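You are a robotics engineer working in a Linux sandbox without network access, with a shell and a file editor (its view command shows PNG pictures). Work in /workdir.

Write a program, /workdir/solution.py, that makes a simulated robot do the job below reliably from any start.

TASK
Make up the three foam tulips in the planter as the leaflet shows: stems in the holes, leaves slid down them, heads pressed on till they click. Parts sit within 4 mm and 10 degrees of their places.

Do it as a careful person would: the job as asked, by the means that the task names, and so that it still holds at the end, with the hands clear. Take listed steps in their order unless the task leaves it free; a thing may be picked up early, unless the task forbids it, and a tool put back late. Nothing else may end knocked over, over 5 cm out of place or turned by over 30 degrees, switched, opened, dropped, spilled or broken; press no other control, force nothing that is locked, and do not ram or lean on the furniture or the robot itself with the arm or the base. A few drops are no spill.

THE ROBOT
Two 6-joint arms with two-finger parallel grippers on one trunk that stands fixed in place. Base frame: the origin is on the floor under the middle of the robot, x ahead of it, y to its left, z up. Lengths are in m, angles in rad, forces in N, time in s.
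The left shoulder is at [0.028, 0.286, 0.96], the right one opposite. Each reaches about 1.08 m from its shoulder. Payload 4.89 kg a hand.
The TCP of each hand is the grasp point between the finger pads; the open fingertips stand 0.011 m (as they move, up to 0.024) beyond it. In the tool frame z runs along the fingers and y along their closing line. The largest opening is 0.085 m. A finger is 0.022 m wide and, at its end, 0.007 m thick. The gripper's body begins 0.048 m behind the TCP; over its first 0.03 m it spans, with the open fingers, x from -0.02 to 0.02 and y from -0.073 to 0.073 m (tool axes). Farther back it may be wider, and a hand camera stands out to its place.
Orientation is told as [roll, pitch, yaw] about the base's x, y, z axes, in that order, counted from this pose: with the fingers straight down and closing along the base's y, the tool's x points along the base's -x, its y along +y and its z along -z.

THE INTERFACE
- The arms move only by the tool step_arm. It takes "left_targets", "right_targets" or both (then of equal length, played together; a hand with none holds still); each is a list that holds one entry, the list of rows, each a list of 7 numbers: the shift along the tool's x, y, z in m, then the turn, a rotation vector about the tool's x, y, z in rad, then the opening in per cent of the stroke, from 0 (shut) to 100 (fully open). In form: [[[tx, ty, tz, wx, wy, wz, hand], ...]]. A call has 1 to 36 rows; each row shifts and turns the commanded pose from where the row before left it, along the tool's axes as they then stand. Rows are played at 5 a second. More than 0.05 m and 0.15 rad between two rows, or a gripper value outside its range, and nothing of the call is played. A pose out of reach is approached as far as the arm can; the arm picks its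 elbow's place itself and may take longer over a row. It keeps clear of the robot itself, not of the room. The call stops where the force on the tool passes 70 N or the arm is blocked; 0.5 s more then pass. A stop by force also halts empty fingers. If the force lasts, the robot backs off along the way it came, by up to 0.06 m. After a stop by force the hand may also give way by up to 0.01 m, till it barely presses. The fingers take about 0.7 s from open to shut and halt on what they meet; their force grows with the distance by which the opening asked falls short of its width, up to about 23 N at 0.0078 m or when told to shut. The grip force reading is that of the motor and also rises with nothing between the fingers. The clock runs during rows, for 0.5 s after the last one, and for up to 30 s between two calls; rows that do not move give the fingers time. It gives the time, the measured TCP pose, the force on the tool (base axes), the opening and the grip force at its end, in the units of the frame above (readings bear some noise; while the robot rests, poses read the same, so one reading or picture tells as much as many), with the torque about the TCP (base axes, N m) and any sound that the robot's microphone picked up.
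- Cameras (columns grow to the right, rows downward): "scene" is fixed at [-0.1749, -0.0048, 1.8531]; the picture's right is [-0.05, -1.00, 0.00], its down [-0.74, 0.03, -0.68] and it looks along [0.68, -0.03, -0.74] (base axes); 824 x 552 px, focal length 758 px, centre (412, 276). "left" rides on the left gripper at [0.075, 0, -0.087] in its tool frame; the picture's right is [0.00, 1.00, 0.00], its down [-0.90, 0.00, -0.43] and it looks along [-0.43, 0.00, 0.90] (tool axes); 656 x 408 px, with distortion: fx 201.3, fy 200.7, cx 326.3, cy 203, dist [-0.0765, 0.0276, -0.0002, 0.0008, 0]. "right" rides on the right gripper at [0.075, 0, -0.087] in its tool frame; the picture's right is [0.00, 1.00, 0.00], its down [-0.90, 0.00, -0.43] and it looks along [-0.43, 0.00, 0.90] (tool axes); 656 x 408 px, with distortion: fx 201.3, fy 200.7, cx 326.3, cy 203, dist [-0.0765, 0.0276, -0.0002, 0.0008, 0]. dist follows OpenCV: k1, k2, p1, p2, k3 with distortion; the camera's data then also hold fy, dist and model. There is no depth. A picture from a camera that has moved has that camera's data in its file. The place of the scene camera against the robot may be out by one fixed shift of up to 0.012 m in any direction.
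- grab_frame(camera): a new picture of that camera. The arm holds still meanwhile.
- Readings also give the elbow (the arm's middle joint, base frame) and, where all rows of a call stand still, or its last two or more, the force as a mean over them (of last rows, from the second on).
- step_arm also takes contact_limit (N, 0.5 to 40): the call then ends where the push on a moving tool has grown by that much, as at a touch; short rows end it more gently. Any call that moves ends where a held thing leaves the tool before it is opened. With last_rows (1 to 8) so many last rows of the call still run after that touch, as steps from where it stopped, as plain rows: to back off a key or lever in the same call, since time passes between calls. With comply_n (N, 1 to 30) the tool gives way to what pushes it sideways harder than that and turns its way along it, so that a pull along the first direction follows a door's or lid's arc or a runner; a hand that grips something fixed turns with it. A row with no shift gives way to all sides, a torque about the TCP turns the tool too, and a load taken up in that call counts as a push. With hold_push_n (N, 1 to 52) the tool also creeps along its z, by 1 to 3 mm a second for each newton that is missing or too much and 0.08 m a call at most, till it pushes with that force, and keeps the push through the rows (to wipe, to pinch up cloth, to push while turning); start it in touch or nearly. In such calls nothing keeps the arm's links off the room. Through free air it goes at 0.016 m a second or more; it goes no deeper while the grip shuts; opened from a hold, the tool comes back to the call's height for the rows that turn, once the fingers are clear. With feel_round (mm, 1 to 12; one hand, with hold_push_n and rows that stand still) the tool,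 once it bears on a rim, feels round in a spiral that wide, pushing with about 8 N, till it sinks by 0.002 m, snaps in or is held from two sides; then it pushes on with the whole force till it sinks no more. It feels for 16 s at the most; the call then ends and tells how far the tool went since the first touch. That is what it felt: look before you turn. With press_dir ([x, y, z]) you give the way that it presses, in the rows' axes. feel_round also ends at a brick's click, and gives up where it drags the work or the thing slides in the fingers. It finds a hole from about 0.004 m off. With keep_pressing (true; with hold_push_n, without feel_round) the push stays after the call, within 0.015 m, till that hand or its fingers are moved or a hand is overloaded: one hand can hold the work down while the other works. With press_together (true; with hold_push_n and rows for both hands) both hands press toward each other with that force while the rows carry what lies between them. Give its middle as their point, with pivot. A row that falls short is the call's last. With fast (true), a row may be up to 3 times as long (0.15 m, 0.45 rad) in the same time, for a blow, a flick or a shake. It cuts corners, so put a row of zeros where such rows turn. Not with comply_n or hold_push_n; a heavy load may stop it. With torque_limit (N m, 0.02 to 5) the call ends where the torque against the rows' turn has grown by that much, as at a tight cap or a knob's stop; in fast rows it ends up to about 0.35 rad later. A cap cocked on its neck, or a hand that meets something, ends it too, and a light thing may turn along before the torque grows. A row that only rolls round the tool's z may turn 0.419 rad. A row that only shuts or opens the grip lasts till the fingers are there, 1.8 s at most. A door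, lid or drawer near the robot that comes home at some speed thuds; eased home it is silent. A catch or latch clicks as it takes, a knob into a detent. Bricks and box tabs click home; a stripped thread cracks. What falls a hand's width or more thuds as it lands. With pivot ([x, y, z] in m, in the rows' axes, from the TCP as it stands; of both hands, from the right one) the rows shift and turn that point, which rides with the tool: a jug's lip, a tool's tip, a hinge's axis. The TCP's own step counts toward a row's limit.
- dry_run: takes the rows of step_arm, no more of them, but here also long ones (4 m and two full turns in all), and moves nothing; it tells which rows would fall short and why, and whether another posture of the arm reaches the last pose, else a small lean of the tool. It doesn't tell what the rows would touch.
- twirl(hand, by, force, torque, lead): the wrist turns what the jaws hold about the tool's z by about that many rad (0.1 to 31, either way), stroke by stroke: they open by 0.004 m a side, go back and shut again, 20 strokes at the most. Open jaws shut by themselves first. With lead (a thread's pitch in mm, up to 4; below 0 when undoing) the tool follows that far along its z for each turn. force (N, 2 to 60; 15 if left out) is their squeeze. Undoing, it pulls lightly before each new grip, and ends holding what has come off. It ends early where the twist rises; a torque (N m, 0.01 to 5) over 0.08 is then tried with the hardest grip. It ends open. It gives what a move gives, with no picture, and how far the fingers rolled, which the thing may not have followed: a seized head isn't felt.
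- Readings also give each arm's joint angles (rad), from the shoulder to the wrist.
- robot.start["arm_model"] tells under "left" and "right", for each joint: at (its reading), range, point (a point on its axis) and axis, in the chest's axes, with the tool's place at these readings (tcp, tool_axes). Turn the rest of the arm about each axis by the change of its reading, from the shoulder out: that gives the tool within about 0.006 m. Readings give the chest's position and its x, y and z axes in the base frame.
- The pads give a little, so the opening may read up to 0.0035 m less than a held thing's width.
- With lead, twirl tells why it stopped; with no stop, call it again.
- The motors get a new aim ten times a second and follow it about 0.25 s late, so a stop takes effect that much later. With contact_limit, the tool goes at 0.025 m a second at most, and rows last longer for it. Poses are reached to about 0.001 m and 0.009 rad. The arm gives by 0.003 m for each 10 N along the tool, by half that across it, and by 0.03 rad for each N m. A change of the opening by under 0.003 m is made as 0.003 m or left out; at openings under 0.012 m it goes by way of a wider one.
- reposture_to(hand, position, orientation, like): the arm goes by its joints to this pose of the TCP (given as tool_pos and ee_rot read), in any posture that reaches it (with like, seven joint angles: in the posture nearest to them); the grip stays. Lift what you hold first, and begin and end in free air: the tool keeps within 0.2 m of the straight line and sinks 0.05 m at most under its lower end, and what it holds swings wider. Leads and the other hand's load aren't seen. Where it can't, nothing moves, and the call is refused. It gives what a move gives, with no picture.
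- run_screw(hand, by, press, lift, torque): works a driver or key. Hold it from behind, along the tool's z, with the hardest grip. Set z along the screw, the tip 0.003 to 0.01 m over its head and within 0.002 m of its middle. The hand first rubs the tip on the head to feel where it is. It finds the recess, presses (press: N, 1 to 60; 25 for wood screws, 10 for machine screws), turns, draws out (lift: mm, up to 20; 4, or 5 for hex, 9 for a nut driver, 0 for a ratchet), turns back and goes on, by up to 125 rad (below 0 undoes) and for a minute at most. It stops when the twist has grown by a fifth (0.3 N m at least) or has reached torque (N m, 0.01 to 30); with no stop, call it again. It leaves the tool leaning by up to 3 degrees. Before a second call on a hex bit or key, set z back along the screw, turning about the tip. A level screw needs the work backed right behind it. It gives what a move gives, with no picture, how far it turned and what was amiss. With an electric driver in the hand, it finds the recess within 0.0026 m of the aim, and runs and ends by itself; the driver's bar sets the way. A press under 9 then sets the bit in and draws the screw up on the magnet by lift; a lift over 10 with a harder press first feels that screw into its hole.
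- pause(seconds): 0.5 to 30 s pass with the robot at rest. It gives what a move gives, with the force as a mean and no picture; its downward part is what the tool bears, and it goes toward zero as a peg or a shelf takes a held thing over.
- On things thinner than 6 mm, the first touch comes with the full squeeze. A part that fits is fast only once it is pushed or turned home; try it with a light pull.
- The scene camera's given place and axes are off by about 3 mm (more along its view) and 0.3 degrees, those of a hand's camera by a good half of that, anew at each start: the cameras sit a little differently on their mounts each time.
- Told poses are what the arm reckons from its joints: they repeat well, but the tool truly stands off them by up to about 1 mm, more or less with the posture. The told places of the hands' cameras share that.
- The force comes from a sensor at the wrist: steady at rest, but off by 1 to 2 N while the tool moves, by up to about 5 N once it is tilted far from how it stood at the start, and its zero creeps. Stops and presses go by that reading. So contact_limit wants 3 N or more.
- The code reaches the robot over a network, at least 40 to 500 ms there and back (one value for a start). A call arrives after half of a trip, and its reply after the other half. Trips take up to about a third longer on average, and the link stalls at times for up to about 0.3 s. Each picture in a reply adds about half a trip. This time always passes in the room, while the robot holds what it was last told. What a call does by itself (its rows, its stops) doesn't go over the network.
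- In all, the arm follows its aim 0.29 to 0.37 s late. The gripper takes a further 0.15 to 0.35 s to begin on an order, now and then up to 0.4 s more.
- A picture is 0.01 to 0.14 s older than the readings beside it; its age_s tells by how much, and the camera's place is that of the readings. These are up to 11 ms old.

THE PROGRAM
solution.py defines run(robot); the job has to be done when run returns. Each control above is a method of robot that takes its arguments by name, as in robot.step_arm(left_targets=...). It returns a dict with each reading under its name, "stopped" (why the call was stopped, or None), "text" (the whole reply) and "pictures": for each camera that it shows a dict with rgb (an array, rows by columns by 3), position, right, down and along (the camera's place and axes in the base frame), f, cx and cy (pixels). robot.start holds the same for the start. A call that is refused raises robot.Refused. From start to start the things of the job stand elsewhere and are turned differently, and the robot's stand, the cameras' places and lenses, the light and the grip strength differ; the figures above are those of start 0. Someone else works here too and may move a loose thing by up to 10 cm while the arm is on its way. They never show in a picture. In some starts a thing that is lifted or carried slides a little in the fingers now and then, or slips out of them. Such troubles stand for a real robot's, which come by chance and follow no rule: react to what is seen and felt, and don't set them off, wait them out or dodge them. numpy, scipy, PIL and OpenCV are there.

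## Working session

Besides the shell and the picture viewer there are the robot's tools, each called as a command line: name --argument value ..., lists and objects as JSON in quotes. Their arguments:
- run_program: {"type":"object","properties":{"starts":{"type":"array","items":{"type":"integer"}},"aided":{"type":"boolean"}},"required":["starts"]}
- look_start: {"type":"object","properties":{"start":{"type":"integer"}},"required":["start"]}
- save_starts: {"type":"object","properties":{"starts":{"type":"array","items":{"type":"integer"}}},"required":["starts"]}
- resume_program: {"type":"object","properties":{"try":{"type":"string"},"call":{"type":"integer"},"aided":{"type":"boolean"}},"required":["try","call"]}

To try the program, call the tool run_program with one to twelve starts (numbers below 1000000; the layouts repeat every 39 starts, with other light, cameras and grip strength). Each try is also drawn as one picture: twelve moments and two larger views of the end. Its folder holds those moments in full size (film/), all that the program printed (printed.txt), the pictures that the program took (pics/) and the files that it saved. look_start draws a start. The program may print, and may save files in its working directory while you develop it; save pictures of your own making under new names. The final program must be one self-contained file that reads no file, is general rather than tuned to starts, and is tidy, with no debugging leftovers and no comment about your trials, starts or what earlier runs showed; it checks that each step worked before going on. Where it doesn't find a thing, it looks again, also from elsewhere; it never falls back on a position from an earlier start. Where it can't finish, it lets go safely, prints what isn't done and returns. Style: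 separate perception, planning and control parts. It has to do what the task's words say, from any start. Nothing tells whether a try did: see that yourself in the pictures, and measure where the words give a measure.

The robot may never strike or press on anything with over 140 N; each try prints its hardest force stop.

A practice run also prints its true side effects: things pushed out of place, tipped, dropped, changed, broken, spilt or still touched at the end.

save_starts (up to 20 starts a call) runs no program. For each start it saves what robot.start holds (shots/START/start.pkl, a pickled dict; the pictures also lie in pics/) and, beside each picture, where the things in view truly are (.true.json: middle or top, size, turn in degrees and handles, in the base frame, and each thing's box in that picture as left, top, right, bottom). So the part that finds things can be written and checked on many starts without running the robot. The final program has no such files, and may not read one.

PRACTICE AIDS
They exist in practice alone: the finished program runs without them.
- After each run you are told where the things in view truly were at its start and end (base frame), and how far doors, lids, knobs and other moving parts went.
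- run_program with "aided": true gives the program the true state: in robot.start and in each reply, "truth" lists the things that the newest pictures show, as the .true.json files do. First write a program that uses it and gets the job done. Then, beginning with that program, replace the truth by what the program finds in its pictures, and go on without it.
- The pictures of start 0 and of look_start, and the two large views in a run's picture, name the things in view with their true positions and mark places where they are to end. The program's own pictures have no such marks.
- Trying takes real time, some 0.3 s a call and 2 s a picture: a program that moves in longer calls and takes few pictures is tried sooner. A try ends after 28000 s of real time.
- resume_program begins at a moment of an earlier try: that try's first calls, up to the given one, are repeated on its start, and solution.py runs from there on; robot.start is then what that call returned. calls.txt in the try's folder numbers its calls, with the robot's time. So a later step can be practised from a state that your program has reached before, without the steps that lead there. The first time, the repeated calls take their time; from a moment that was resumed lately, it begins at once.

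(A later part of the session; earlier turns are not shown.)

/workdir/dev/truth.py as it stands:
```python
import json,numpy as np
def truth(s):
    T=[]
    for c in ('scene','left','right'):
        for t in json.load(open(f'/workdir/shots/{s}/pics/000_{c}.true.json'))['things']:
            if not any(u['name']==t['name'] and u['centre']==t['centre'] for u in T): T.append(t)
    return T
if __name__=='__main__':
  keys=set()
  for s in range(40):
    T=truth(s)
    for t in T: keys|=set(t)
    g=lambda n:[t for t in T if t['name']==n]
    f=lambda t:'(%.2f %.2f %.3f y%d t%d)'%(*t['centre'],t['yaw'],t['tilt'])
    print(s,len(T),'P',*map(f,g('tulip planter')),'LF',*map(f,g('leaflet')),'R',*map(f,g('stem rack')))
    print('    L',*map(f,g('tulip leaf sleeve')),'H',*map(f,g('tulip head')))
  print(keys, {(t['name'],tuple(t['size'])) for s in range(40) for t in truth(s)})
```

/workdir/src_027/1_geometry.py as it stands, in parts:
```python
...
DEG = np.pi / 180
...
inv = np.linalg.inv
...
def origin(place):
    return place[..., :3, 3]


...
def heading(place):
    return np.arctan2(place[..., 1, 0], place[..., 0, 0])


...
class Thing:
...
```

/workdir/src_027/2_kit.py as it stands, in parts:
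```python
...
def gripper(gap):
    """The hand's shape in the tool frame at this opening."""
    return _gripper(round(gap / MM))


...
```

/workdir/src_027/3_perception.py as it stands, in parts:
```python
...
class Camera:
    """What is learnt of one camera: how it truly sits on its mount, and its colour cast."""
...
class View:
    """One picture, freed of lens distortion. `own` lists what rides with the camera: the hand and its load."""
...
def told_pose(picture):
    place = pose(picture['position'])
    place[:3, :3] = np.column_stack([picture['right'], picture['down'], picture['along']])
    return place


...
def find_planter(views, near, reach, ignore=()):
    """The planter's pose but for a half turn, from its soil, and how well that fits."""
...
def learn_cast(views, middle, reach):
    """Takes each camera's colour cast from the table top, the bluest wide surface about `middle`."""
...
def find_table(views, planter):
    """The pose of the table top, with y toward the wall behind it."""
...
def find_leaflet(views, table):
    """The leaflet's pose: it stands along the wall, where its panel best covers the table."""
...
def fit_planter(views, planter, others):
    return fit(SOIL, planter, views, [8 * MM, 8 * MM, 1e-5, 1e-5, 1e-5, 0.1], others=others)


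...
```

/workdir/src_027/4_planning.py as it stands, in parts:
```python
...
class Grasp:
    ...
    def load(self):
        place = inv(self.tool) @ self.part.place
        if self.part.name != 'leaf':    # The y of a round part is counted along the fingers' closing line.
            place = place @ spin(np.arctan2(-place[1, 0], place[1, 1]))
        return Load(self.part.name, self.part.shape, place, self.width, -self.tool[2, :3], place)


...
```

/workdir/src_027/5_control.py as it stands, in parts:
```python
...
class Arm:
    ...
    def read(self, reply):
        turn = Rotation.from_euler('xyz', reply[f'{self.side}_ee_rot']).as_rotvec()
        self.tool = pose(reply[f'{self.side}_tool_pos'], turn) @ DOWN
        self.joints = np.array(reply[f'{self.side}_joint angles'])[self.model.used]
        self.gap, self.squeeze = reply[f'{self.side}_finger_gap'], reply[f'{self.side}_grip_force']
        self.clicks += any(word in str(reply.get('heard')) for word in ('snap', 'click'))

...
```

```bash
cd /workdir; cat src/3_perception.py
```

```text
# =============================================================================
# Perception
# =============================================================================

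def band(value, low, high, soft):
    return ramp(value, low - soft, low) * ramp(value, high + soft, high)


# How well a pixel fits each colour, from 0 to 1. `red` and `blue` are the logarithms of R/G and B/G
# less those of the table top, and `light` is the brightness over that of the table top.
COLOURS = {
    'table': lambda red, blue, light: ramp(red - blue, 0.1, 0.04) * ramp(blue, -0.15, -0.08) * ramp(light, 0.35, 0.5),
    'soil': lambda red, blue, light: band(red, -0.14, 0.04, 0.07) * band(blue, -0.8, -0.48, 0.15),
    'green': lambda red, blue, light: ramp(red, -0.1, -0.2) * ramp(blue, -0.15, -0.35),
    'wood': lambda red, blue, light: band(red, 0.22, 0.55, 0.07) * band(blue, -0.6, -0.22, 0.07),
    'pink': lambda red, blue, light: ramp(red, 0.12, 0.2) * ramp(blue + 0.2 * red, -0.15, -0.08),
    'yellow': lambda red, blue, light: ramp(red, 0.02, 0.15) * ramp(blue, -0.6, -0.9),
    'white': lambda red, blue, light: (band(red, 0.04, 0.15, 0.06) * band(blue, -0.32, -0.1, 0.06)
                                       * ramp(light, 0.2, 0.35)),
    'pale': lambda red, blue, light: (band(red, -0.07, 0.08, 0.06) * band(blue, -0.4, -0.14, 0.08)
                                      * ramp(light, 0.25, 0.5)),
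}
LIGHT_COLOURS = ('table', 'white', 'pale')
CROSS = cv2.getStructuringElement(cv2.MORPH_CROSS, (3, 3))


class Camera:
    """What is learnt of one camera: how it truly sits on its mount, and its colour cast."""

    def __init__(self):
        self.seat = np.eye(4)
        self.cast = np.array([-0.05, 0.05])


class View:
    """One picture, freed of lens distortion. `own` lists what rides with the camera: the hand and its load."""

    def __init__(self, picture, camera, own=()):
        self.camera, self.own = camera, own
        self.told = told_pose(picture)
        self.focal = np.array([picture['f'], picture.get('fy', picture['f'])])
        self.centre = np.array([picture['cx'], picture['cy']])
        self.rgb = np.asarray(picture['rgb'], np.float32)
        self.size = self.rgb.shape[1::-1]
        self.inside = np.ones(self.rgb.shape[:2], np.float32)
        if picture.get('dist') is not None:
            lens = np.array([[self.focal[0], 0, self.centre[0]], [0, self.focal[1], self.centre[1]], [0, 0, 1]])
            maps = cv2.initUndistortRectifyMap(lens, np.asarray(picture['dist'], float), None, lens, self.size,
                                               cv2.CV_32FC1)
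            self.rgb = cv2.remap(self.rgb, *maps, cv2.INTER_CUBIC).clip(0, 255)
            self.inside = cv2.remap(self.inside, *maps, cv2.INTER_NEAREST)
        smooth = cv2.GaussianBlur(self.rgb, (0, 0), 0.6) + 6
        self.chroma = np.log(smooth[..., ::2] / smooth[..., 1:2])
        self.light = smooth.max(-1) / np.percentile(smooth[..., 1], 75)
        self.glare = ramp(smooth[..., 1], 238, 254)
        self.colour_maps = {}

    @property
    def place(self):
        return self.told @ self.camera.seat

    def project(self, points):
        """The pixels of points in the base frame; those behind the camera land far outside."""
        place = self.place
        local = (points - origin(place)) @ place[:3, :3]
        return local[..., :2] / np.maximum(local[..., 2:], 3 * MM) * self.focal + self.centre

    def rays(self, pixels):
        flat = (pixels - self.centre) / self.focal
        return np.concatenate([flat, np.ones_like(flat[..., :1])], -1) @ self.place[:3, :3].T

    def colour(self, name):
        key = (name, *self.camera.cast)
        if key not in self.colour_maps:
            red, blue = np.moveaxis(self.chroma - self.camera.cast.astype(np.float32), -1, 0)
            fits = COLOURS[name](red, blue, self.light)
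            if name in LIGHT_COLOURS:
                fits += (0.5 - fits) * self.glare
            if name == 'green':
                # A thin stem that is blurred into the table behind it shows only a tinge.
                tinge = ramp(red, -0.04, -0.09) * ramp(blue, -0.03, -0.08)
                fits = np.maximum(fits, tinge * ramp(cv2.blur(blue, (7, 7)), -0.2, -0.12))
            self.colour_maps[key] = fits * self.inside
        return self.colour_maps[key]

    def cover(self, things):
        """1 where these things show in the picture, with a small margin."""
        mask = np.zeros(self.size[::-1], np.uint8)
        for thing in things:
            for corners in thing.shape.corners:
                points = apply(thing.place, corners)
                if ((points - origin(self.place)) @ axis(self.place)).max() > 25 * MM:
                    pixels = self.project(points).clip(-2e4, 2e4).round().astype(np.int32)
                    cv2.fillConvexPoly(mask, cv2.convexHull(pixels), 1)
        return cv2.dilate(mask, np.ones((3, 3))).astype(np.float32)

    def clear(self):
        """1 where the picture shows the room and not the own hand."""
        return self.inside * (1 - self.cover(self.own))

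    def hides(self, points, things):
        """Which of the points lie behind the own hand or one of the things."""
        eye = origin(self.place)
        rays = points - eye
        hidden = np.zeros(len(points), bool)
        for thing in [*things, *self.own]:
            nearest = np.clip(rays @ (thing.middle - eye) / (rays * rays).sum(1), 0, 1)[:, None] * rays + eye
            if len(points) and norm(nearest - thing.middle).min() < thing.shape.radius:
                local = inv(thing.place)
                hits = thing.shape.hits(apply(local, eye[None])[0], rays @ local[:3, :3].T)
                hidden |= ((hits > 0) & (hits < 0.995)).any(1)
        return hidden


def told_pose(picture):
    place = pose(picture['position'])
    place[:3, :3] = np.column_stack([picture['right'], picture['down'], picture['along']])
    return place


def sample(image, pixels):
    """The image's values at a 2-D array of pixels; 0 outside."""
    return cv2.remap(image, pixels.clip(-1e4, 1e4).astype(np.float32), None, cv2.INTER_LINEAR)


# --- Large things, found on maps of a level plane ------------------------------------------------

class Grid:
    """A level grid of points about a pose, onto which pictures are laid."""

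    def __init__(self, place, reach, cell):
        self.place, self.cell = place, cell
        self.half = round(reach / cell)
        steps = np.arange(-self.half, self.half + 1) * cell
        self.points = apply(place, np.stack([*np.meshgrid(steps, steps), np.zeros((len(steps),) * 2)], -1))

    def votes(self, views, colour, ignore=()):
        """For each view and cell: 1 if it has the colour, -1 if not, 0 if it is not seen."""
        votes = []
        for view in views:
            seen = view.clear * (1 - view.cover(ignore))
            votes.append(sample((2 * view.colour(colour) - 1) * seen, view.project(self.points)))
        return np.array(votes)

    def best_rectangle(self, evidence, size, border, turns):
        """The pose of the rectangle with most evidence in it and least around it, and its score."""
        inner, outer = [tuple(2 * round((side / 2 + more) / self.cell) + 1 for side in size) for more in (0, border)]
        best = (-np.inf, None)
        for turn in turns:
            matrix = cv2.getRotationMatrix2D((self.half, self.half), turn / DEG, 1)
            turned = cv2.warpAffine(evidence, matrix, evidence.shape)
            within, total = [cv2.boxFilter(turned, -1, k, normalize=False, borderType=cv2.BORDER_CONSTANT)
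                             for k in (inner, outer)]
            _, score, _, cell = cv2.minMaxLoc((2 * within - total) / np.prod(outer))
            if score > best[0]:
                best = (score, self.place @ spin(turn) @ pose([*(np.array(cell) - self.half) * self.cell, 0]))
        return best[1], best[0]


def find_planter(views, near, reach, ignore=()):
    """The planter's pose but for a half turn, from its soil, and how well that fits."""
    grid = Grid(pose([*near[:2], TABLE_TOP + SOIL_HEIGHT]), reach, 3 * MM)
    votes = grid.votes(views, 'soil', ignore)
    evidence = (votes.sum(0) / np.maximum(np.abs(votes).sum(0), min(len(views), 2)) + 0.6).astype(np.float32)
    place, score = grid.best_rectangle(evidence, (0.155, 0.065), 12 * MM, np.arange(0, 180, 3) * DEG)
    return rise(-SOIL_HEIGHT) @ place, score


def learn_cast(views, middle, reach):
    """Takes each camera's colour cast from the table top, the bluest wide surface about `middle`."""
    grid = Grid(pose([*middle[:2], TABLE_TOP]), reach, 4 * MM)
    for camera in {view.camera for view in views}:
        found = []
        for view in (view for view in views if view.camera is camera):
            pixels = view.project(grid.points)
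            usable = sample(view.clear * band(view.light, 0.6, 3, 0.01) * (1 - view.glare), pixels) > 0.99
            found.append(sample(cv2.blur(view.chroma, (3, 3)), pixels)[usable])
        found = np.vstack(found)
        if len(found) > 1500:
            blueness = found[:, 1] - found[:, 0]
            camera.cast = np.median(found[(blueness > np.percentile(blueness, 65)) & (found[:, 1] > -0.1)], axis=0)


def find_table(views, planter):
    """The pose of the table top, with y toward the wall behind it."""
    grid = Grid(pose([*origin(planter)[:2], TABLE_TOP]), 0.9, 6 * MM)
    votes = grid.votes(views, 'table')
    evidence = np.where(votes > 0, votes, 0.4 * votes).sum(0).clip(-0.5, 1)
    place, _ = grid.best_rectangle(evidence, TABLE_SIZE, 50 * MM, np.arange(180) * DEG)
    return place if place[:3, 1] @ origin(place) > 0 else place @ spin(np.pi)


def find_leaflet(views, table):
    """The leaflet's pose: it stands along the wall, where its panel best covers the table."""
    across, up = np.random.default_rng(0).uniform((-0.24, -0.028), (0.24, 0.12), (2000, 2)).T
    on_panel = (np.abs(across) < 0.21) & (up > 0)
    probes = np.column_stack([across, np.where(up > 0, up / 2, up), np.maximum(up, 0) * 0.866])
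    place = table
    for tries in (box(range(-260, 260, 8), range(-60, 70, 5), [0]),
                  box(range(-8, 9, 2), range(-9, 10), np.arange(-3, 3.1, 0.5))):
        places = place @ pose(tries * (MM, MM, 0), tries * (0, 0, DEG))
        seen = sum(sample((view.colour('table') - 0.5) * view.clear, view.project(apply(places, probes)))
                   for view in views)
        place = places[np.argmax(seen @ np.where(on_panel, -1, 1))]
    return place


def find_holders(views, table, ignore):
    """The stem rack and the boards."""
    holders = []
    rack, board = ('rack', RACK, (0.168, 0.056), RACK_HEIGHT), ('board', BOARD, (0.168, 0.07), 10 * MM)
    for name, shape, size, height in (rack, board, board):
        grid = Grid(table @ rise(height), 0.52, 3 * MM)
        votes = grid.votes(views, 'wood', [*ignore, *holders])
        evidence = (votes.sum(0) / np.maximum(np.abs(votes).sum(0), 1) + 0.3).astype(np.float32)
        place, _ = grid.best_rectangle(evidence, size, 6 * MM, np.arange(0, 180, 2) * DEG)
        holders.append(Thing(name, shape, rise(-height) @ place))
    return holders


# --- Exact poses, from outlines ------------------------------------------------------------------

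def outline(view, shape, place, others):
    """Points on the shape's visible colour borders, their outward normals in the picture and their colours."""
    points, normals, pieces = [], [], []
    for piece, corners in enumerate(shape.corners):
        corners = apply(place, corners)
        pixels = view.project(corners).clip(-2e3, 2e3)
        ring = cv2.convexHull(pixels.astype(np.float32), returnPoints=False).ravel()
        ring = np.append(ring, ring[0])
        sides = np.diff(pixels[ring], axis=0)
        lengths = np.append(0, np.cumsum(norm(sides)))
        marks = np.arange(0.7, lengths[-1], 1.5 + lengths[-1] / 150)
        side = sides[np.searchsorted(lengths, marks) - 1]
        points.append(np.column_stack([np.interp(marks, lengths, corners[ring, k]) for k in range(3)]))
        normals.append(side[:, ::-1] * (1, -1) / norm(side)[:, None])
        pieces.append(np.full(len(marks), piece))
    points, normals, pieces = map(np.concatenate, (points, normals, pieces))
    pixels, local, colours = view.project(points), inv(place), shape.colours[pieces]
    eye = apply(local, origin(view.place)[None])[0]
    keep = ((pixels > 4) & (pixels < np.subtract(view.size, 5))).all(1)
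    for offset in (-0.3, 0.8):
        hits = shape.hits(eye, view.rays(pixels + offset * normals) @ local[:3, :3].T)
        same = np.isfinite(hits.min(1)) & (shape.colours[hits.argmin(1)] == colours)
        keep &= same if offset < 0 else ~same
    keep[keep] = ~view.hides(points[keep], others)
    return points[keep], normals[keep], colours[keep]


def find_edges(view, pixels, normals, colours, reach):
    """For each outline point, how far along its normal the picture's edge lies, and how sure that is."""
    steps = np.arange(-2 * reach - 6, 2 * reach + 7) / 2
    lines = pixels[:, None] + steps[:, None] * normals[:, None]
    rgb = sample(view.rgb, lines)
    own = np.zeros(lines.shape[:2], np.float32)
    for colour in set(colours):
        own[colours == colour] = sample(view.colour(colour), lines[colours == colour])

    def shifted(values, by):
        return values[:, 6 + by:values.shape[1] - 6 + by]

    before, slope, after = [norm(shifted(rgb, k + 1) - shifted(rgb, k - 1)) for k in (-1, 0, 1)]
    within = np.maximum(shifted(own, -2), np.maximum(shifted(own, -3), shifted(own, -4)))
    beyond = (shifted(own, 3) + shifted(own, 5)) / 2
    contrast = slope / (shifted(rgb, 0).mean(-1) + 30)
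    sure = contrast / (contrast + 0.06) * (0.15 + 0.85 * within) * (1 - 0.75 * beyond)
    sure *= (slope >= before) & (slope > after)
    best = np.arange(len(pixels)), np.argmax(sure / (1 + (steps[6:-6] / reach) ** 2), axis=1)
    bend = np.maximum(2 * slope - before - after, 1e-6)[best]
    return steps[6:-6][best[1]] + np.clip((after - before)[best] / (4 * bend), -0.3, 0.3), sure[best]


def fit(shape, place, views, freedom, frame=None, others=(), reach=6):
    """Moves a pose till the shape's outline lies on the pictures' edges.

    `freedom` holds how far it may plausibly shift along and turn about the axes of `frame`, and `reach`
    how many pixels it may be out. Returns the pose and the share of its outline that was found.
    """
    frame = pose(origin(place)) if frame is None else frame
    freedom, change = np.asarray(freedom, float), np.zeros(6)
    for slack in (reach, reach * 0.7, max(reach / 3, 3), 3, 2, 2):
        now = frame @ pose(change[:3], change[3:]) @ inv(frame) @ place
        matrix, vector = np.eye(6), -change / freedom
        found, total = 0, 0
        for view in views:
            points, normals, colours = outline(view, shape, now, others)
            if len(points) < 6:
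                continue
            pixels = view.project(points)
< truncated lines 291-338 >
...  """Finds how a hand's camera sits from marks on the planter, and returns the planter's pose.

    `marks` holds (view, point in the planter's frame, pixel where it shows).
    """
    camera = views[0].camera
    spread = np.array([2 * MM] * 3 + [0.2 * DEG] * 3 + [20 * MM, 20 * MM, 0.5 * MM, 0.1])

    def unpack(values):
        values = values * spread
        camera.seat = pose(values[:3], values[3:6])
        return planter @ pose(values[6:9], values[9] * Z)

    def misfit(values):
        place = unpack(values)
        return np.concatenate([(view.project(apply(place, point[None])[0]) - pixel) / 0.3
                               for view, point, pixel in marks] + [values])

    return unpack(least_squares(misfit, np.zeros(10), loss='soft_l1').x)


def hole_marks(views, planter, others):
    """Where each hole shows: by its dark spot, or by the soil's outline once a stem stands in the planter."""
    marks = []
    for view in views:
        here, quality = fit_planter([view], planter, others)
        for hole in range(3):
            if any(other.name == 'stem' for other in others):
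                spot = origin(hole_pose(here @ rise(-2 * MM), hole)) if quality > 0.6 else None
            else:
                spot = find_hole(view, hole_pose(here, hole), others)
            if spot is not None:
                marks.append((view, origin(hole_pose(rise(-2 * MM), hole)), view.project(spot)))
    return marks


def print_on_side(views, planter, others):
    """How much red print shows on the planter's front side, or None if no view shows that side well."""
    along, up = np.meshgrid(np.arange(-0.065, 0.065, 0.001), np.arange(0.012, 0.048, 0.001))
    side = apply(planter, np.stack([along, np.full_like(along, -0.0375), up], -1))
    best, amount = 500, None
    for view in views:
        pixels = view.project(side)
        seen = sample(view.clear * (1 - view.cover(others)), pixels) > 0.99
        corners = pixels[[0, 0, -1, -1], [0, -1, -1, 0]].astype(np.float32)
        area = cv2.contourArea(corners) * seen.mean()
        if (origin(view.place) - side[0, 0]) @ planter[:3, 1] < 0 and seen.mean() > 0.4 and area > best:
            red = sample(view.chroma[..., 0], pixels)
            best, amount = area, np.percentile((red - cv2.blur(red, (21, 1)))[seen], 92)
    return amount


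# --- Loose parts ---------------------------------------------------------------------------------

@functools.cache
def probes(shape):
    """Points spread through a part's body, by colour."""
    rng = np.random.default_rng(0)
    found = {}
    for colour in dict.fromkeys(shape.colours):
        hulls = [hull for hull, own in zip(shape.hulls, shape.colours) if own == colour]
        areas = np.array([hull.area for hull in hulls])
        points = []
        for hull in rng.choice(hulls, 400, p=areas / areas.sum()):
            corners = hull.points[rng.choice(len(hull.points), 3, replace=False)]
            points.append(0.85 * rng.dirichlet([0.5] * 3) @ corners + 0.15 * hull.points.mean(0))
        points, chosen = np.array(points), [0]
        while len(chosen) < 6 + 30 * areas.sum() / sum(hull.area for hull in shape.hulls):
            chosen.append(np.argmax(norm(points[:, None] - points[chosen]).min(1)))
        found[colour] = points[chosen]
    return found


class Search:
    """Looks for one kind of part in a set of views, leaving aside what the `known` things explain."""

    def __init__(self, name, views, known, table):
        self.name, self.shape, self.views, self.table = name, PARTS[name], views, table
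        self.rng = np.random.default_rng(0)
        self.probes = probes(self.shape)
        self.main = max(self.probes, key=lambda colour: len(self.probes[colour]))
        self.leave_aside(known)

    def leave_aside(self, known):
        self.maps = [self._evidence(view, known) for view in self.views]

    def _evidence(self, view, known):
        """For each colour a map: above 0 where the part may show, below 0 where it cannot, else 0."""
        soil = view.cover([Thing('soil', SOIL, thing.place) for thing in known if thing.shape is PLANTER])
        soil = cv2.erode(soil, np.ones((7, 7)))

        def beside(things):
            return (1 - view.cover(things) * (1 - soil)) * (1 - view.cover([t for t in things if t.name in PARTS]))

        telling = view.clear * beside([thing for thing in known if {'cream', self.main} & set(thing.shape.colours)])
        if self.main != 'green':
            telling *= cv2.erode(view.cover([self.table]), np.ones((7, 7)))
        bare, maps = beside(known), {}
        for colour in self.probes:
            # A small piece may be hidden by the main one, whose colour is thus no evidence against it.
            fits = 2 * np.maximum(cv2.dilate(view.colour(colour), CROSS), 0.5 * view.colour(self.main)) - 1
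            maps[colour] = fits * telling * np.where(fits > 0, 1, bare)
        return maps

    def votes(self, places):
        """The evidence at each probe in each view, as an array of poses by views by probes."""
        return np.concatenate([np.stack([sample(maps[colour], view.project(apply(places, points)))
                                         for view, maps in zip(self.views, self.maps)], 1)
                               for colour, points in self.probes.items()], 2)

    def score(self, places):
        return self.votes(places).mean(2).sum(1)

    def support(self, place):
        """The share of the evidence that speaks for a pose."""
        votes = self.votes(place[None])
        return votes.clip(0).sum() / (np.abs(votes).sum() + 5)

    def guesses(self, turns, heights):
        """Poses with these turns and heights of the lowest point, each put under a pixel of the part's colour."""
        points = self.probes[self.main]
        seeds = [(origin(view.place), view.rays(np.argwhere(maps[self.main] > 0.4)[:, ::-1]))
                 for view, maps in zip(self.views, self.maps)]
        eyes = np.concatenate([np.tile(eye, (len(rays), 1)) for eye, rays in seeds])
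        rays = np.concatenate([rays for _, rays in seeds])
        eyes, rays = eyes[rays[:, 2] < -0.2], rays[rays[:, 2] < -0.2]
        if not len(rays):
            return turns[:0]
        pick = self.rng.choice(len(rays), len(turns))
        probe = np.einsum('nij,nj->ni', turns[:, :3, :3], self.rng.choice(points, len(turns)))
        foot = heights - (turns[:, 2, :3] @ np.vstack(self.shape.corners).T).min(1)
        hit = eyes[pick] + rays[pick] * ((foot + probe[:, 2] - eyes[pick, 2]) / rays[pick, 2])[:, None]
        return pose(hit - probe) @ turns

    def improve(self, places, freedom):
        """Shakes each pose about its middle, ever more gently, keeping what scores better."""
        middle = pose(self.shape.middle)
        for scale in (1, 1, 0.7, 0.5, 0.35, 0.25):
            change = self.rng.normal(size=(len(places), 40, 6)) * freedom * scale
            change[:, 0] = 0
            centres = pose(origin(places @ middle))[:, None]
            tries = centres @ pose(change[..., :3], change[..., 3:]) @ inv(centres) @ places[:, None]
            scores = self.score(tries.reshape(-1, 4, 4)).reshape(len(places), -1)
            places = tries[np.arange(len(places)), scores.argmax(1)]
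        return places, scores.max(1)

    def candidates(self, allowed):
        """The best poses, standing or lying, whose middles pass the test `allowed`."""
        count, rng, found = 15000, self.rng, []
        yaws, propped = spin(rng.uniform(0, 2 * np.pi, count)), rng.choice([0, 1, 1, 2], count)
        leans, rolls, raised = propped * [rng.normal(0, 12 * DEG, count), rng.normal(0, 30 * DEG, count),
                                          rng.exponential(6 * MM, count)]
        floors = TABLE_TOP + rng.choice([0] * 5 + [RACK_HEIGHT - 5 * MM, SOIL_HEIGHT - 3 * MM], count)
        standing = [(yaws, rng.uniform(0, 12 * MM, count), [3 * MM] * 3 + [0, 0, 0.3])]
        lying = [(yaws @ lean(slant + leans) @ spin(roll + rolls), raised, [3 * MM] * 3 + [0.15] * 3)
                 for slant, roll in LYING[self.name]]
        for turns, lifts, freedom in standing + lying:
            places = self.guesses(turns, floors + lifts)
            places = places[allowed(origin(places @ pose(self.shape.middle)))]
            if len(places):
                places = places[np.argsort(-self.score(places))]
                places, scores = self.improve(self._spread(places[:600], 12 * MM, 30), np.array(freedom))
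                found += list(self._spread(places[np.argsort(-scores)], 25 * MM, 4))
        return found

    def _spread(self, places, apart, most):
        feet, kept = origin(places), []
        for i, foot in enumerate(feet):
            if len(kept) < most and all(norm(foot - feet[k]) > apart for k in kept):
                kept.append(i)
        return places[kept]


def laid_flat(part):
    """The nearest pose in which a part lies on the table."""
    across = np.cross(Z, axis(part.place))
    turn = (LYING[part.name][0][0] - tilt(part.place)) * across / norm(across)
    flat = pose(part.middle, turn) @ pose(-part.middle) @ part.place
    return rise(TABLE_TOP - apply(flat, np.vstack(part.shape.corners))[:, 2].min()) @ flat


def settle(name, place, views, others):
    """The exact pose of a loose part that is near `place`, and the share of its outline found."""
    shape = PARTS[name]
    if tilt(place) > 12 * DEG:
        frame = pose(origin(place @ pose(shape.middle)))
        place, quality = fit(shape, place, views, [8 * MM, 8 * MM, 4 * MM, 0.2, 0.2, 0.3], frame, others)
        if tilt(place) > 20 * DEG:
            flat = laid_flat(Thing(name, shape, place))
            if norm(apply(flat - place, shape.cloud)).max() > 3.5 * MM:
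                return place, quality
            return fit(shape, flat, views, [4 * MM, 4 * MM, 1e-5, 1e-5, 1e-5, 0.1], frame, others)
    upright = at(origin(place), spin(heading(place)))
    return fit(shape, upright, views, [8 * MM, 8 * MM, 4 * MM, 1 * DEG, 1 * DEG, 0.3], others=others)


def fit_loose(view, part, others):
    """The pose of a loose part from a close view of where it was, and the share of its outline found."""
    if is_lying(part.place):
        freedom = [4 * MM, 4 * MM, 0.1 * MM, 0.2 * DEG, 0.2 * DEG, 8 * DEG]
    else:
        freedom = [4 * MM, 4 * MM, 0.5 * MM, 1 * DEG, 1 * DEG, 8 * DEG if part.name == 'leaf' else 1e-5]
    return fit(part.shape, part.place, [view], freedom, pose(part.middle), others, reach=8)


def is_possible(part, others):
    """Whether a part rests on something and lies within nothing."""
    cloud = part.cloud
    gaps = {other: other.shape.distance(apply(inv(other.place), cloud)) for other in others}
    borne = any(gap.min() < 4 * MM for other, gap in gaps.items() if other.name not in PARTS)
    within = any((gap < (2 if other.name in PARTS else -1) * MM).mean() > 0.3 for other, gap in gaps.items())
    lowest = cloud[:, 2].min() - TABLE_TOP
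    return lowest > -5 * MM and (lowest < 5 * MM or borne) and not within


def find_parts(name, views, known, table, allowed, most):
    """Up to `most` parts of one kind on the table, leaving aside the `known` things. Doubtful ones come last."""
    shape, found, fits = PARTS[name], [], []
    search = Search(name, views, known, table)
    for least in (0.6, 0.6, 0.6, 0.5, 0.38):
        if len(found) < most:
            fits += [settle(name, place, views, known + found)
                     for place in search.candidates(allowed) if search.support(place) > 0.5]
        while len(found) < most:
            fits = [entry for entry in fits if is_possible(Thing(name, shape, entry[0]), known + found)]
            ratings = [quality * search.support(place) for place, quality in fits]
            if max(ratings, default=0) < least:
                break
            found.append(Thing(name, shape, fits[np.argmax(ratings)][0]))
            log('  cand', name, least, max(ratings), found[-1]) #DEBUG
            search.leave_aside(known + found)
    return found


def presence(view, thing, others):
    """The share of a thing that shows in its own colours where it is believed to be; None if it is hardly in view."""
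    colours, points = list(probes(thing.shape)), max(probes(thing.shape).values(), key=len)
    if thing.shape is PLANTER:
        colours, points = ['soil'], SOIL.cloud[::12] * (0.9, 0.8, 1)
    points = apply(thing.place, points)
    pixels = view.project(points)[None]
    seen = (sample(view.clear, pixels)[0] > 0.99) & (norm(points - origin(view.place)) < 0.45)
    seen[seen] = ~view.hides(points[seen], others)
    if seen.mean() < 0.3:
        return None
    fits = cv2.dilate(np.max([view.colour(colour) for colour in colours], axis=0), np.ones((5, 5)))
    return (sample(fits, pixels)[0][seen] > 0.5).mean()


# --- Parts in the hand and in the planter --------------------------------------------------------

def fit_held(view, part, gap, downs):
    """The pose of a part in the fingers, and the share of its outline found.

    One picture says little of how far away the part is, so that is kept unless it fits better
    slid along one of the directions `downs`. How far a stem has slid does not show and has to be felt.
    """
    shape, tool = part.shape, view.own[0].place
    if part.name == 'stem':
        pivot = part.place @ rise((inv(part.place) @ tool)[2, 3])
        freedom = [0.4 * MM, 1.2 * MM, 0.1 * MM, 1.2 * DEG, 1.5 * DEG, 1e-5]
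        return fit(shape, part.place, [view], freedom, pivot, reach=8)
    if part.name in HEADS:
        shape = squashed(shape, tool[:3, 1] @ part.place[:3, :3], gap + 0.5 * MM)
    freedom, fits = [2 * MM, 2 * MM, 0.1 * MM] + [4 * DEG if part.name == 'leaf' else 1 * DEG] * 3, []
    for slide in [0 * Z] + [length * MM * down for down in downs for length in range(-9, 25, 3) if length]:
        start = pose(slide) @ part.place
        sight = Rotation.align_vectors([origin(start) - origin(view.place)], [Z])[0].as_rotvec()
        place, quality = fit(shape, start, [view], freedom, pose(origin(start), sight), reach=8)
        fits.append((quality - norm(origin(place) - origin(start)) / (18 * MM) - 0.055 * slide.any(), place, quality))
    return max(fits, key=first)[1:]


def fit_planted(views, part, mouth, others):
    """The pose of a part in the planter: a stem leans a little in its hole, and a leaf turns and slides on it."""
    if part.name != 'leaf':
        freedom = [0.5 * MM, 0.5 * MM, 0.4 * MM, 2 * DEG, 2 * DEG, 1e-5]
        return fit(part.shape, part.place, views, freedom, mouth @ rise(-18 * MM), others, reach=8)
    freedom, best = [0.7 * MM, 0.7 * MM, 2 * MM, 1 * DEG, 1 * DEG, 10 * DEG], (None, -1)
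    for turn in np.array([0, -12, 12, -25, 25, -40, 40, -55, 55, -72, 72, 90]) * DEG:
        if best[1] < 0.78:
            best = max(best, fit(part.shape, part.place @ spin(turn), views, freedom, mouth, others, reach=8),
                       key=lambda entry: entry[1])
    return best
```

```bash
cd /workdir; cat dev/lib.py; cat runs/027_start170/pics/006_right.json; cat dev/build.sh; cat dev/shim.py
```

```text
import sys,glob,pickle,time,os
for f in sorted(glob.glob('/workdir/src/[0-9]_*.py')): exec(compile(open(f).read(),f,'exec'))
import cam as C
log=lambda *a:None
from truth import truth
np.set_printoptions(precision=2,suppress=True,linewidth=170)
def tool_of(r,side): return pose(r[side+'_tool_pos'],Rotation.from_euler('xyz',r[side+'_ee_rot']).as_rotvec())@DOWN
def start_views(s):
    st=pickle.load(open(f'/workdir/shots/{s}/start.pkl','rb')); cams={c:Camera() for c in st['pictures']}
    return st,cams,[View(p,cams[c],[] if c=='scene' else [Thing('hand',gripper(.085),tool_of(st,c))]) for c,p in st['pictures'].items()]
def tpose(t,h): return pose(np.array(t['centre'])-Z*h)@spin(t['yaw']*DEG)
def overlay(view,items,k=4,r=45,centre=None,others=(),gamma=.8):
    c=view.project(items[0].middle if centre is None else centre); M=np.array([[-1/k,0,c[0]+r],[0,-1/k,c[1]+r]])
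    im=cv2.warpAffine((255*(view.rgb/255)**gamma).astype(np.uint8),M,(int(2*r*k),)*2,flags=cv2.INTER_CUBIC|cv2.WARP_INVERSE_MAP)
    for t in items:
        pts,n,col=outline(view,t.shape,t.place,others)
        for q in (c+r-view.project(pts))*k: cv2.circle(im,tuple(np.round(q).astype(int)),1,(255,0,0),-1)
    return im
{"position": [0.8067, -0.4039, 1.088], "right": [-0.7071, 0.7071, -0.0014], "down": [0.6102, 0.6112, 0.5041], "along": [0.3572, 0.3555, -0.8637], "f": 201.3, "cx": 326.3, "cy": 203.0, "fy": 200.7, "dist": [-0.0765, 0.0276, -0.0002, 0.0008, 0], "model": "radial", "age_s": 0.114}#!/bin/bash
# build.sh final | build.sh [slide drop moved]
cd /workdir
if [ "$1" = final ]; then cat src/[0-9]_*.py | grep -v '#DEBUG' > solution.py
else cat src/[0-9]_*.py dev/shim.py | sed "s/^FAULTS = .*/FAULTS = dict(slide=${1:-0}, drop=${2:-0}, moved=${3:-0})/" > solution.py; fi
python -c "import ast;ast.parse(open('solution.py').read())" && wc -l solution.py


# ---- development only -------------------------------------------------------
import pickle, time, traceback
REC = dict(pics=[], truth=[]); LOG = []; STATE = dict(truth=[], calls=0, clock=0, last={})
TRUE = {'stem': ('tulip stem', .07), 'leaf': ('tulip leaf sleeve', .0375), 'planter': ('tulip planter', .029), 'rack': ('stem rack', .016),
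        'leaflet': ('leaflet', None), 'board': ('board', .013), **{h: ('tulip head', .03) for h in HEADS}}


def fmt(x):
    if isinstance(x, Thing):
        name, h = TRUE[x.name]; m = x.middle if h is None else origin(x.place @ rise(h))
        T = [t for t in STATE['truth'] if name in t['name']]
        if not T: return '<%s %s t%d y%d>' % (x.name, fmt(m * 1e3), tilt(x.place) / DEG, heading(x.place) / DEG)
        t = min(T, key=lambda t: norm(np.subtract(t['centre'], m)))
        y = ' y%.1f' % wrap(heading(x.place) / DEG - t['yaw'], 360 if x.name == 'planter' else 180) if x.name in ('leaf', 'planter', 'leaflet') and t['tilt'] < 20 else ''
        return '<%s e%s t%.1f/%.1f%s>' % (x.name, fmt((m - t['centre']) * 1e3), tilt(x.place) / DEG, t['tilt'], y)
    if isinstance(x, np.ndarray): return '[' + ' '.join('%.1f' % v for v in x.ravel()) + ']'
    if isinstance(x, (float, np.floating)): return '%.2f' % x
    return str(x)


def log(*a): LOG.append('%3d p%-2d %s' % (STATE['calls'], len(REC['pics']) - 1, ' '.join(map(fmt, a))))


def log_move(arm, goal, reply, n, options):
    log('    mv', n, options.get('contact_limit', ''), 'e', (origin(arm.tool) - origin(goal)) / MM, norm(turn_of(inv(goal) @ arm.tool)) / DEG, 'F', np.array(reply[arm.side + '_wrist_force']),
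        'gap', arm.gap / MM, reply[arm.side + '_grip_force'], 't', reply['clock'], (reply['stopped'] or '')[:75], reply.get('heard') or '')


def log_presence(view, bench):
    log('  pres', *['%s:%s' % (t.name[:2], fmt(p)) for t in bench.things([bench.leaflet]) for p in [presence(view, t, bench.things([t]))] if p is not None])


def log_held(job, view, part, quality, share):
    REC['pics'][-1].update(prior=job.arm.load.place.copy(), held=part.place.copy(), name=part.name)
    log('  held', quality, share, job.arm.gap / MM, part, 'd', (origin(part.place) - origin(job.arm.held.place)) / MM)


def log_end(job):
    b = job.bench
    if b and not STATE.get('ended'):
        STATE['ended'] = 1
        for (n, h), p in b.fitted.items(): log('END', n, h, Thing(n, p.shape, b.seat(n, h)), b.error(p, h)[0] / MM, b.error(p, h)[1] / DEG, (n, h) not in job.presses)


FAULTS = dict(slide=0, drop=0, moved=0)
RNG = np.random.default_rng(int(time.time() * 1e6) % 2 ** 32)
_pick, _track = Job.pick, Job.track


def pick(job, grasp):
    STATE['slide'] = 0; STATE['drop'] = -1
    if RNG.random() < FAULTS['slide']:
        s = STATE['slide'] = RNG.uniform(5, 21) * MM; grasp.tool = rise(s) @ grasp.tool; log('FAULT slide', s / MM)
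        if is_lying(grasp.part.place): grasp.tool = rise(-s) @ grasp.tool; STATE['slide'] = 0
    elif RNG.random() < FAULTS['drop']:
        STATE['drop'] = RNG.choice([0, 1, 1, 1]); log('FAULT drop', STATE['drop'])
    elif RNG.random() < FAULTS['moved']:
        a = RNG.uniform(0, 6.28); d = pose(RNG.uniform(.015, .1) * np.array([np.cos(a), np.sin(a), 0])); log('FAULT moved', origin(d) / MM)
        grasp.tool = d @ grasp.tool; grasp.part.place = d @ grasp.part.place
    _pick(job, grasp)


def track(job, view):
    arm = job.arm
    if STATE.get('slide'): arm.load.place = arm.load.expected = inv(arm.tool) @ rise(STATE['slide']) @ arm.tool @ arm.load.place; REC['pics'][-1]['slide'] = STATE['slide']; STATE['slide'] = 0
    _track(job, view)
    if STATE.get('drop') == 0:
        STATE['drop'] = -1; o = arm.opening; arm.grip(opening_for(arm.load.width)); arm.grip(o)
    elif STATE.get('drop') == 1: STATE['drop'] = 2


def command(arm, poses, openings, **options):
    if STATE.get('drop') == 2 and arm.load and len(poses) > 8 and not options:
        STATE['drop'] = -1; k = RNG.integers(0, int(len(poses) * .6)); openings = np.full(len(poses), float(openings)); openings[k:k + 3] = opening_for(arm.load.width); log('FAULT dropping', k, len(poses))
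    return _command(arm, poses, openings, **options)


def fit_load(job):
    if RNG.random() < FAULTS['moved'] / 4:
        a = RNG.uniform(0, 6.28); d = pose(RNG.uniform(.01, .06) * np.array([np.cos(a), np.sin(a), 0])); log('FAULT planter', origin(d) / MM)
        job.bench.move_planter(d @ job.bench.planter.place @ spin(RNG.normal() * .1))
    _fit_load(job)


def fetch(job, name):
    lying = [p for p in job.bench.loose if p.name == name and is_lying(p.place)]
    if FAULTS['drop'] and lying and name not in STATE.setdefault('dragged', []):
        STATE['dragged'].append(name); log('FAULT drag', lying[0].middle / MM)
        if job.nudge(lying[0]):
            job.survey(); log('DRAGGED', *[p.middle / MM for p in job.bench.loose if p.name == name and is_lying(p.place)]); return
    _fetch(job, name)


_fetch, Job.fetch = Job.fetch, fetch
_command, _fit_load = Arm.command, Job.fit_load
Job.pick, Job.track, Arm.command, Job.fit_load = pick, track, command, fit_load


class Tap:
    def __init__(s, robot):
        s.r = robot; s.start = robot.start; s.Refused = robot.Refused; s.job = None; s.note(robot.start)
        REC['start'] = {k: v for k, v in robot.start.items() if k != 'pictures'}

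    def note(s, r):
        for c, p in (r.get('pictures') or {}).items():
            p = dict(p); p['png'] = cv2.imencode('.png', p.pop('rgb'))[1]; p.update(side=c, truth=r.get('truth'), call=STATE['calls'])
            j = s.job
            if j:
                for a in j.arms:
                    if a.side == c: p.update(tool=a.tool, gap=a.gap, seat=a.camera.seat, cast=a.camera.cast)
                if j.bench: p['things'] = [(t.name, t.place.copy()) for t in [j.bench.table] + j.bench.things()]; p['fitted'] = list(j.bench.fitted)
                if j.arm and j.arm.load: p['load'] = (j.arm.load.name, j.arm.load.place.copy(), j.arm.load.width)
            REC['pics'].append(p)
        if r.get('truth') and r.get('pictures'):
            new = r['truth']; old = [t for t in STATE['truth'] if not any(u['name'] == t['name'] and norm(np.subtract(u['centre'], t['centre'])) < .012 for u in new)]
            STATE['truth'] = new + (old if not (s.job and s.job.bench and s.job.bench.surveyed) else [])

    def __getattr__(s, name):
        def call(**kw):
            STATE['calls'] += 1; r = getattr(s.r, name)(**kw); s.note(r); return r
        return call


def run(robot):
    tap = Tap(robot); t0 = time.time()
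    try:
        tap.job = Job(tap); tap.job.run()
    except BaseException as e:
        log('EXC', traceback.format_exc()); print('EXC', repr(e)[:200])
    finally:
        log('real', time.time() - t0, 'cpu', time.process_time())
        open('log.txt', 'w').write('\n'.join(LOG) + '\n'); pickle.dump(REC, open('rec.pkl', 'wb'))
```

```bash
cd /workdir; cat > dev/t70.py <<'E'
import sys,json,tracemalloc,resource; sys.path.insert(0,'/workdir/dev')
exec(open('/workdir/dev/lib.py').read())
from PIL import Image
d='/workdir/runs/027_start170/pics/'
def pic(n):
    p=json.load(open(d+n+'.json')); p['rgb']=np.array(Image.open(d+n+'.png').convert('RGB')); return p
def hv(n,cam):
    p=pic(n); cp=told_pose(p)
    mount=np.eye(4); mount[:3,3]=(0.075,0,-0.087); mount[:3,:3]=np.column_stack([(0,1,0),(-.9,0,-.43),(-.43,0,.9)])
    return View(p,cam,[Thing('hand',gripper(.085),cp@np.linalg.inv(mount))])
cams={c:Camera() for c in ('scene','left','right')}
views=[View(pic('000_scene'),cams['scene']),hv('000_left',cams['left']),hv('000_right',cams['right'])]
def rss(t): print(t,resource.getrusage(resource.RUSAGE_SELF).ru_maxrss//1024,'MB',round(time.process_time(),1),'s')
rss('start')
planter,score=find_planter(views,(0.6,0),1.0); rss('planter'); print(score,origin(planter))
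learn_cast(views,origin(planter),.2)
table=find_table(views,planter); rss('table')
l=find_leaflet(views,table); rss('leaflet'); print(origin(l),heading(l)/DEG)
sc=[hv(n+'_right',cams['right']) for n in ('006','008','011','013','016')]
l=find_leaflet(sc,table); rss('leaflet2'); print(origin(l),heading(l)/DEG)
p,q=fit_planter(sc,planter,[]); print(q,origin(p)); rss('fit')
E
python dev/t70.py; dmesg 2>/dev/null | tail -5; cat /sys/fs/cgroup/memory.max /sys/fs/cgroup/memory.events 2>/dev/null
```

```text
start 141 MB 0.6 s
planter 187 MB 0.9 s
0.9192676271855169 [ 0.71 -0.11  0.72]
table 187 MB 1.0 s
leaflet 574 MB 2.3 s
[ 0.73 -0.04  0.72] -45.50000000000002
leaflet2 631 MB 4.2 s
[ 0.74 -0.04  0.72] -45.00000000000002
0.6556874916179065 [ 0.71 -0.11  0.72]
fit 631 MB 4.2 s
```

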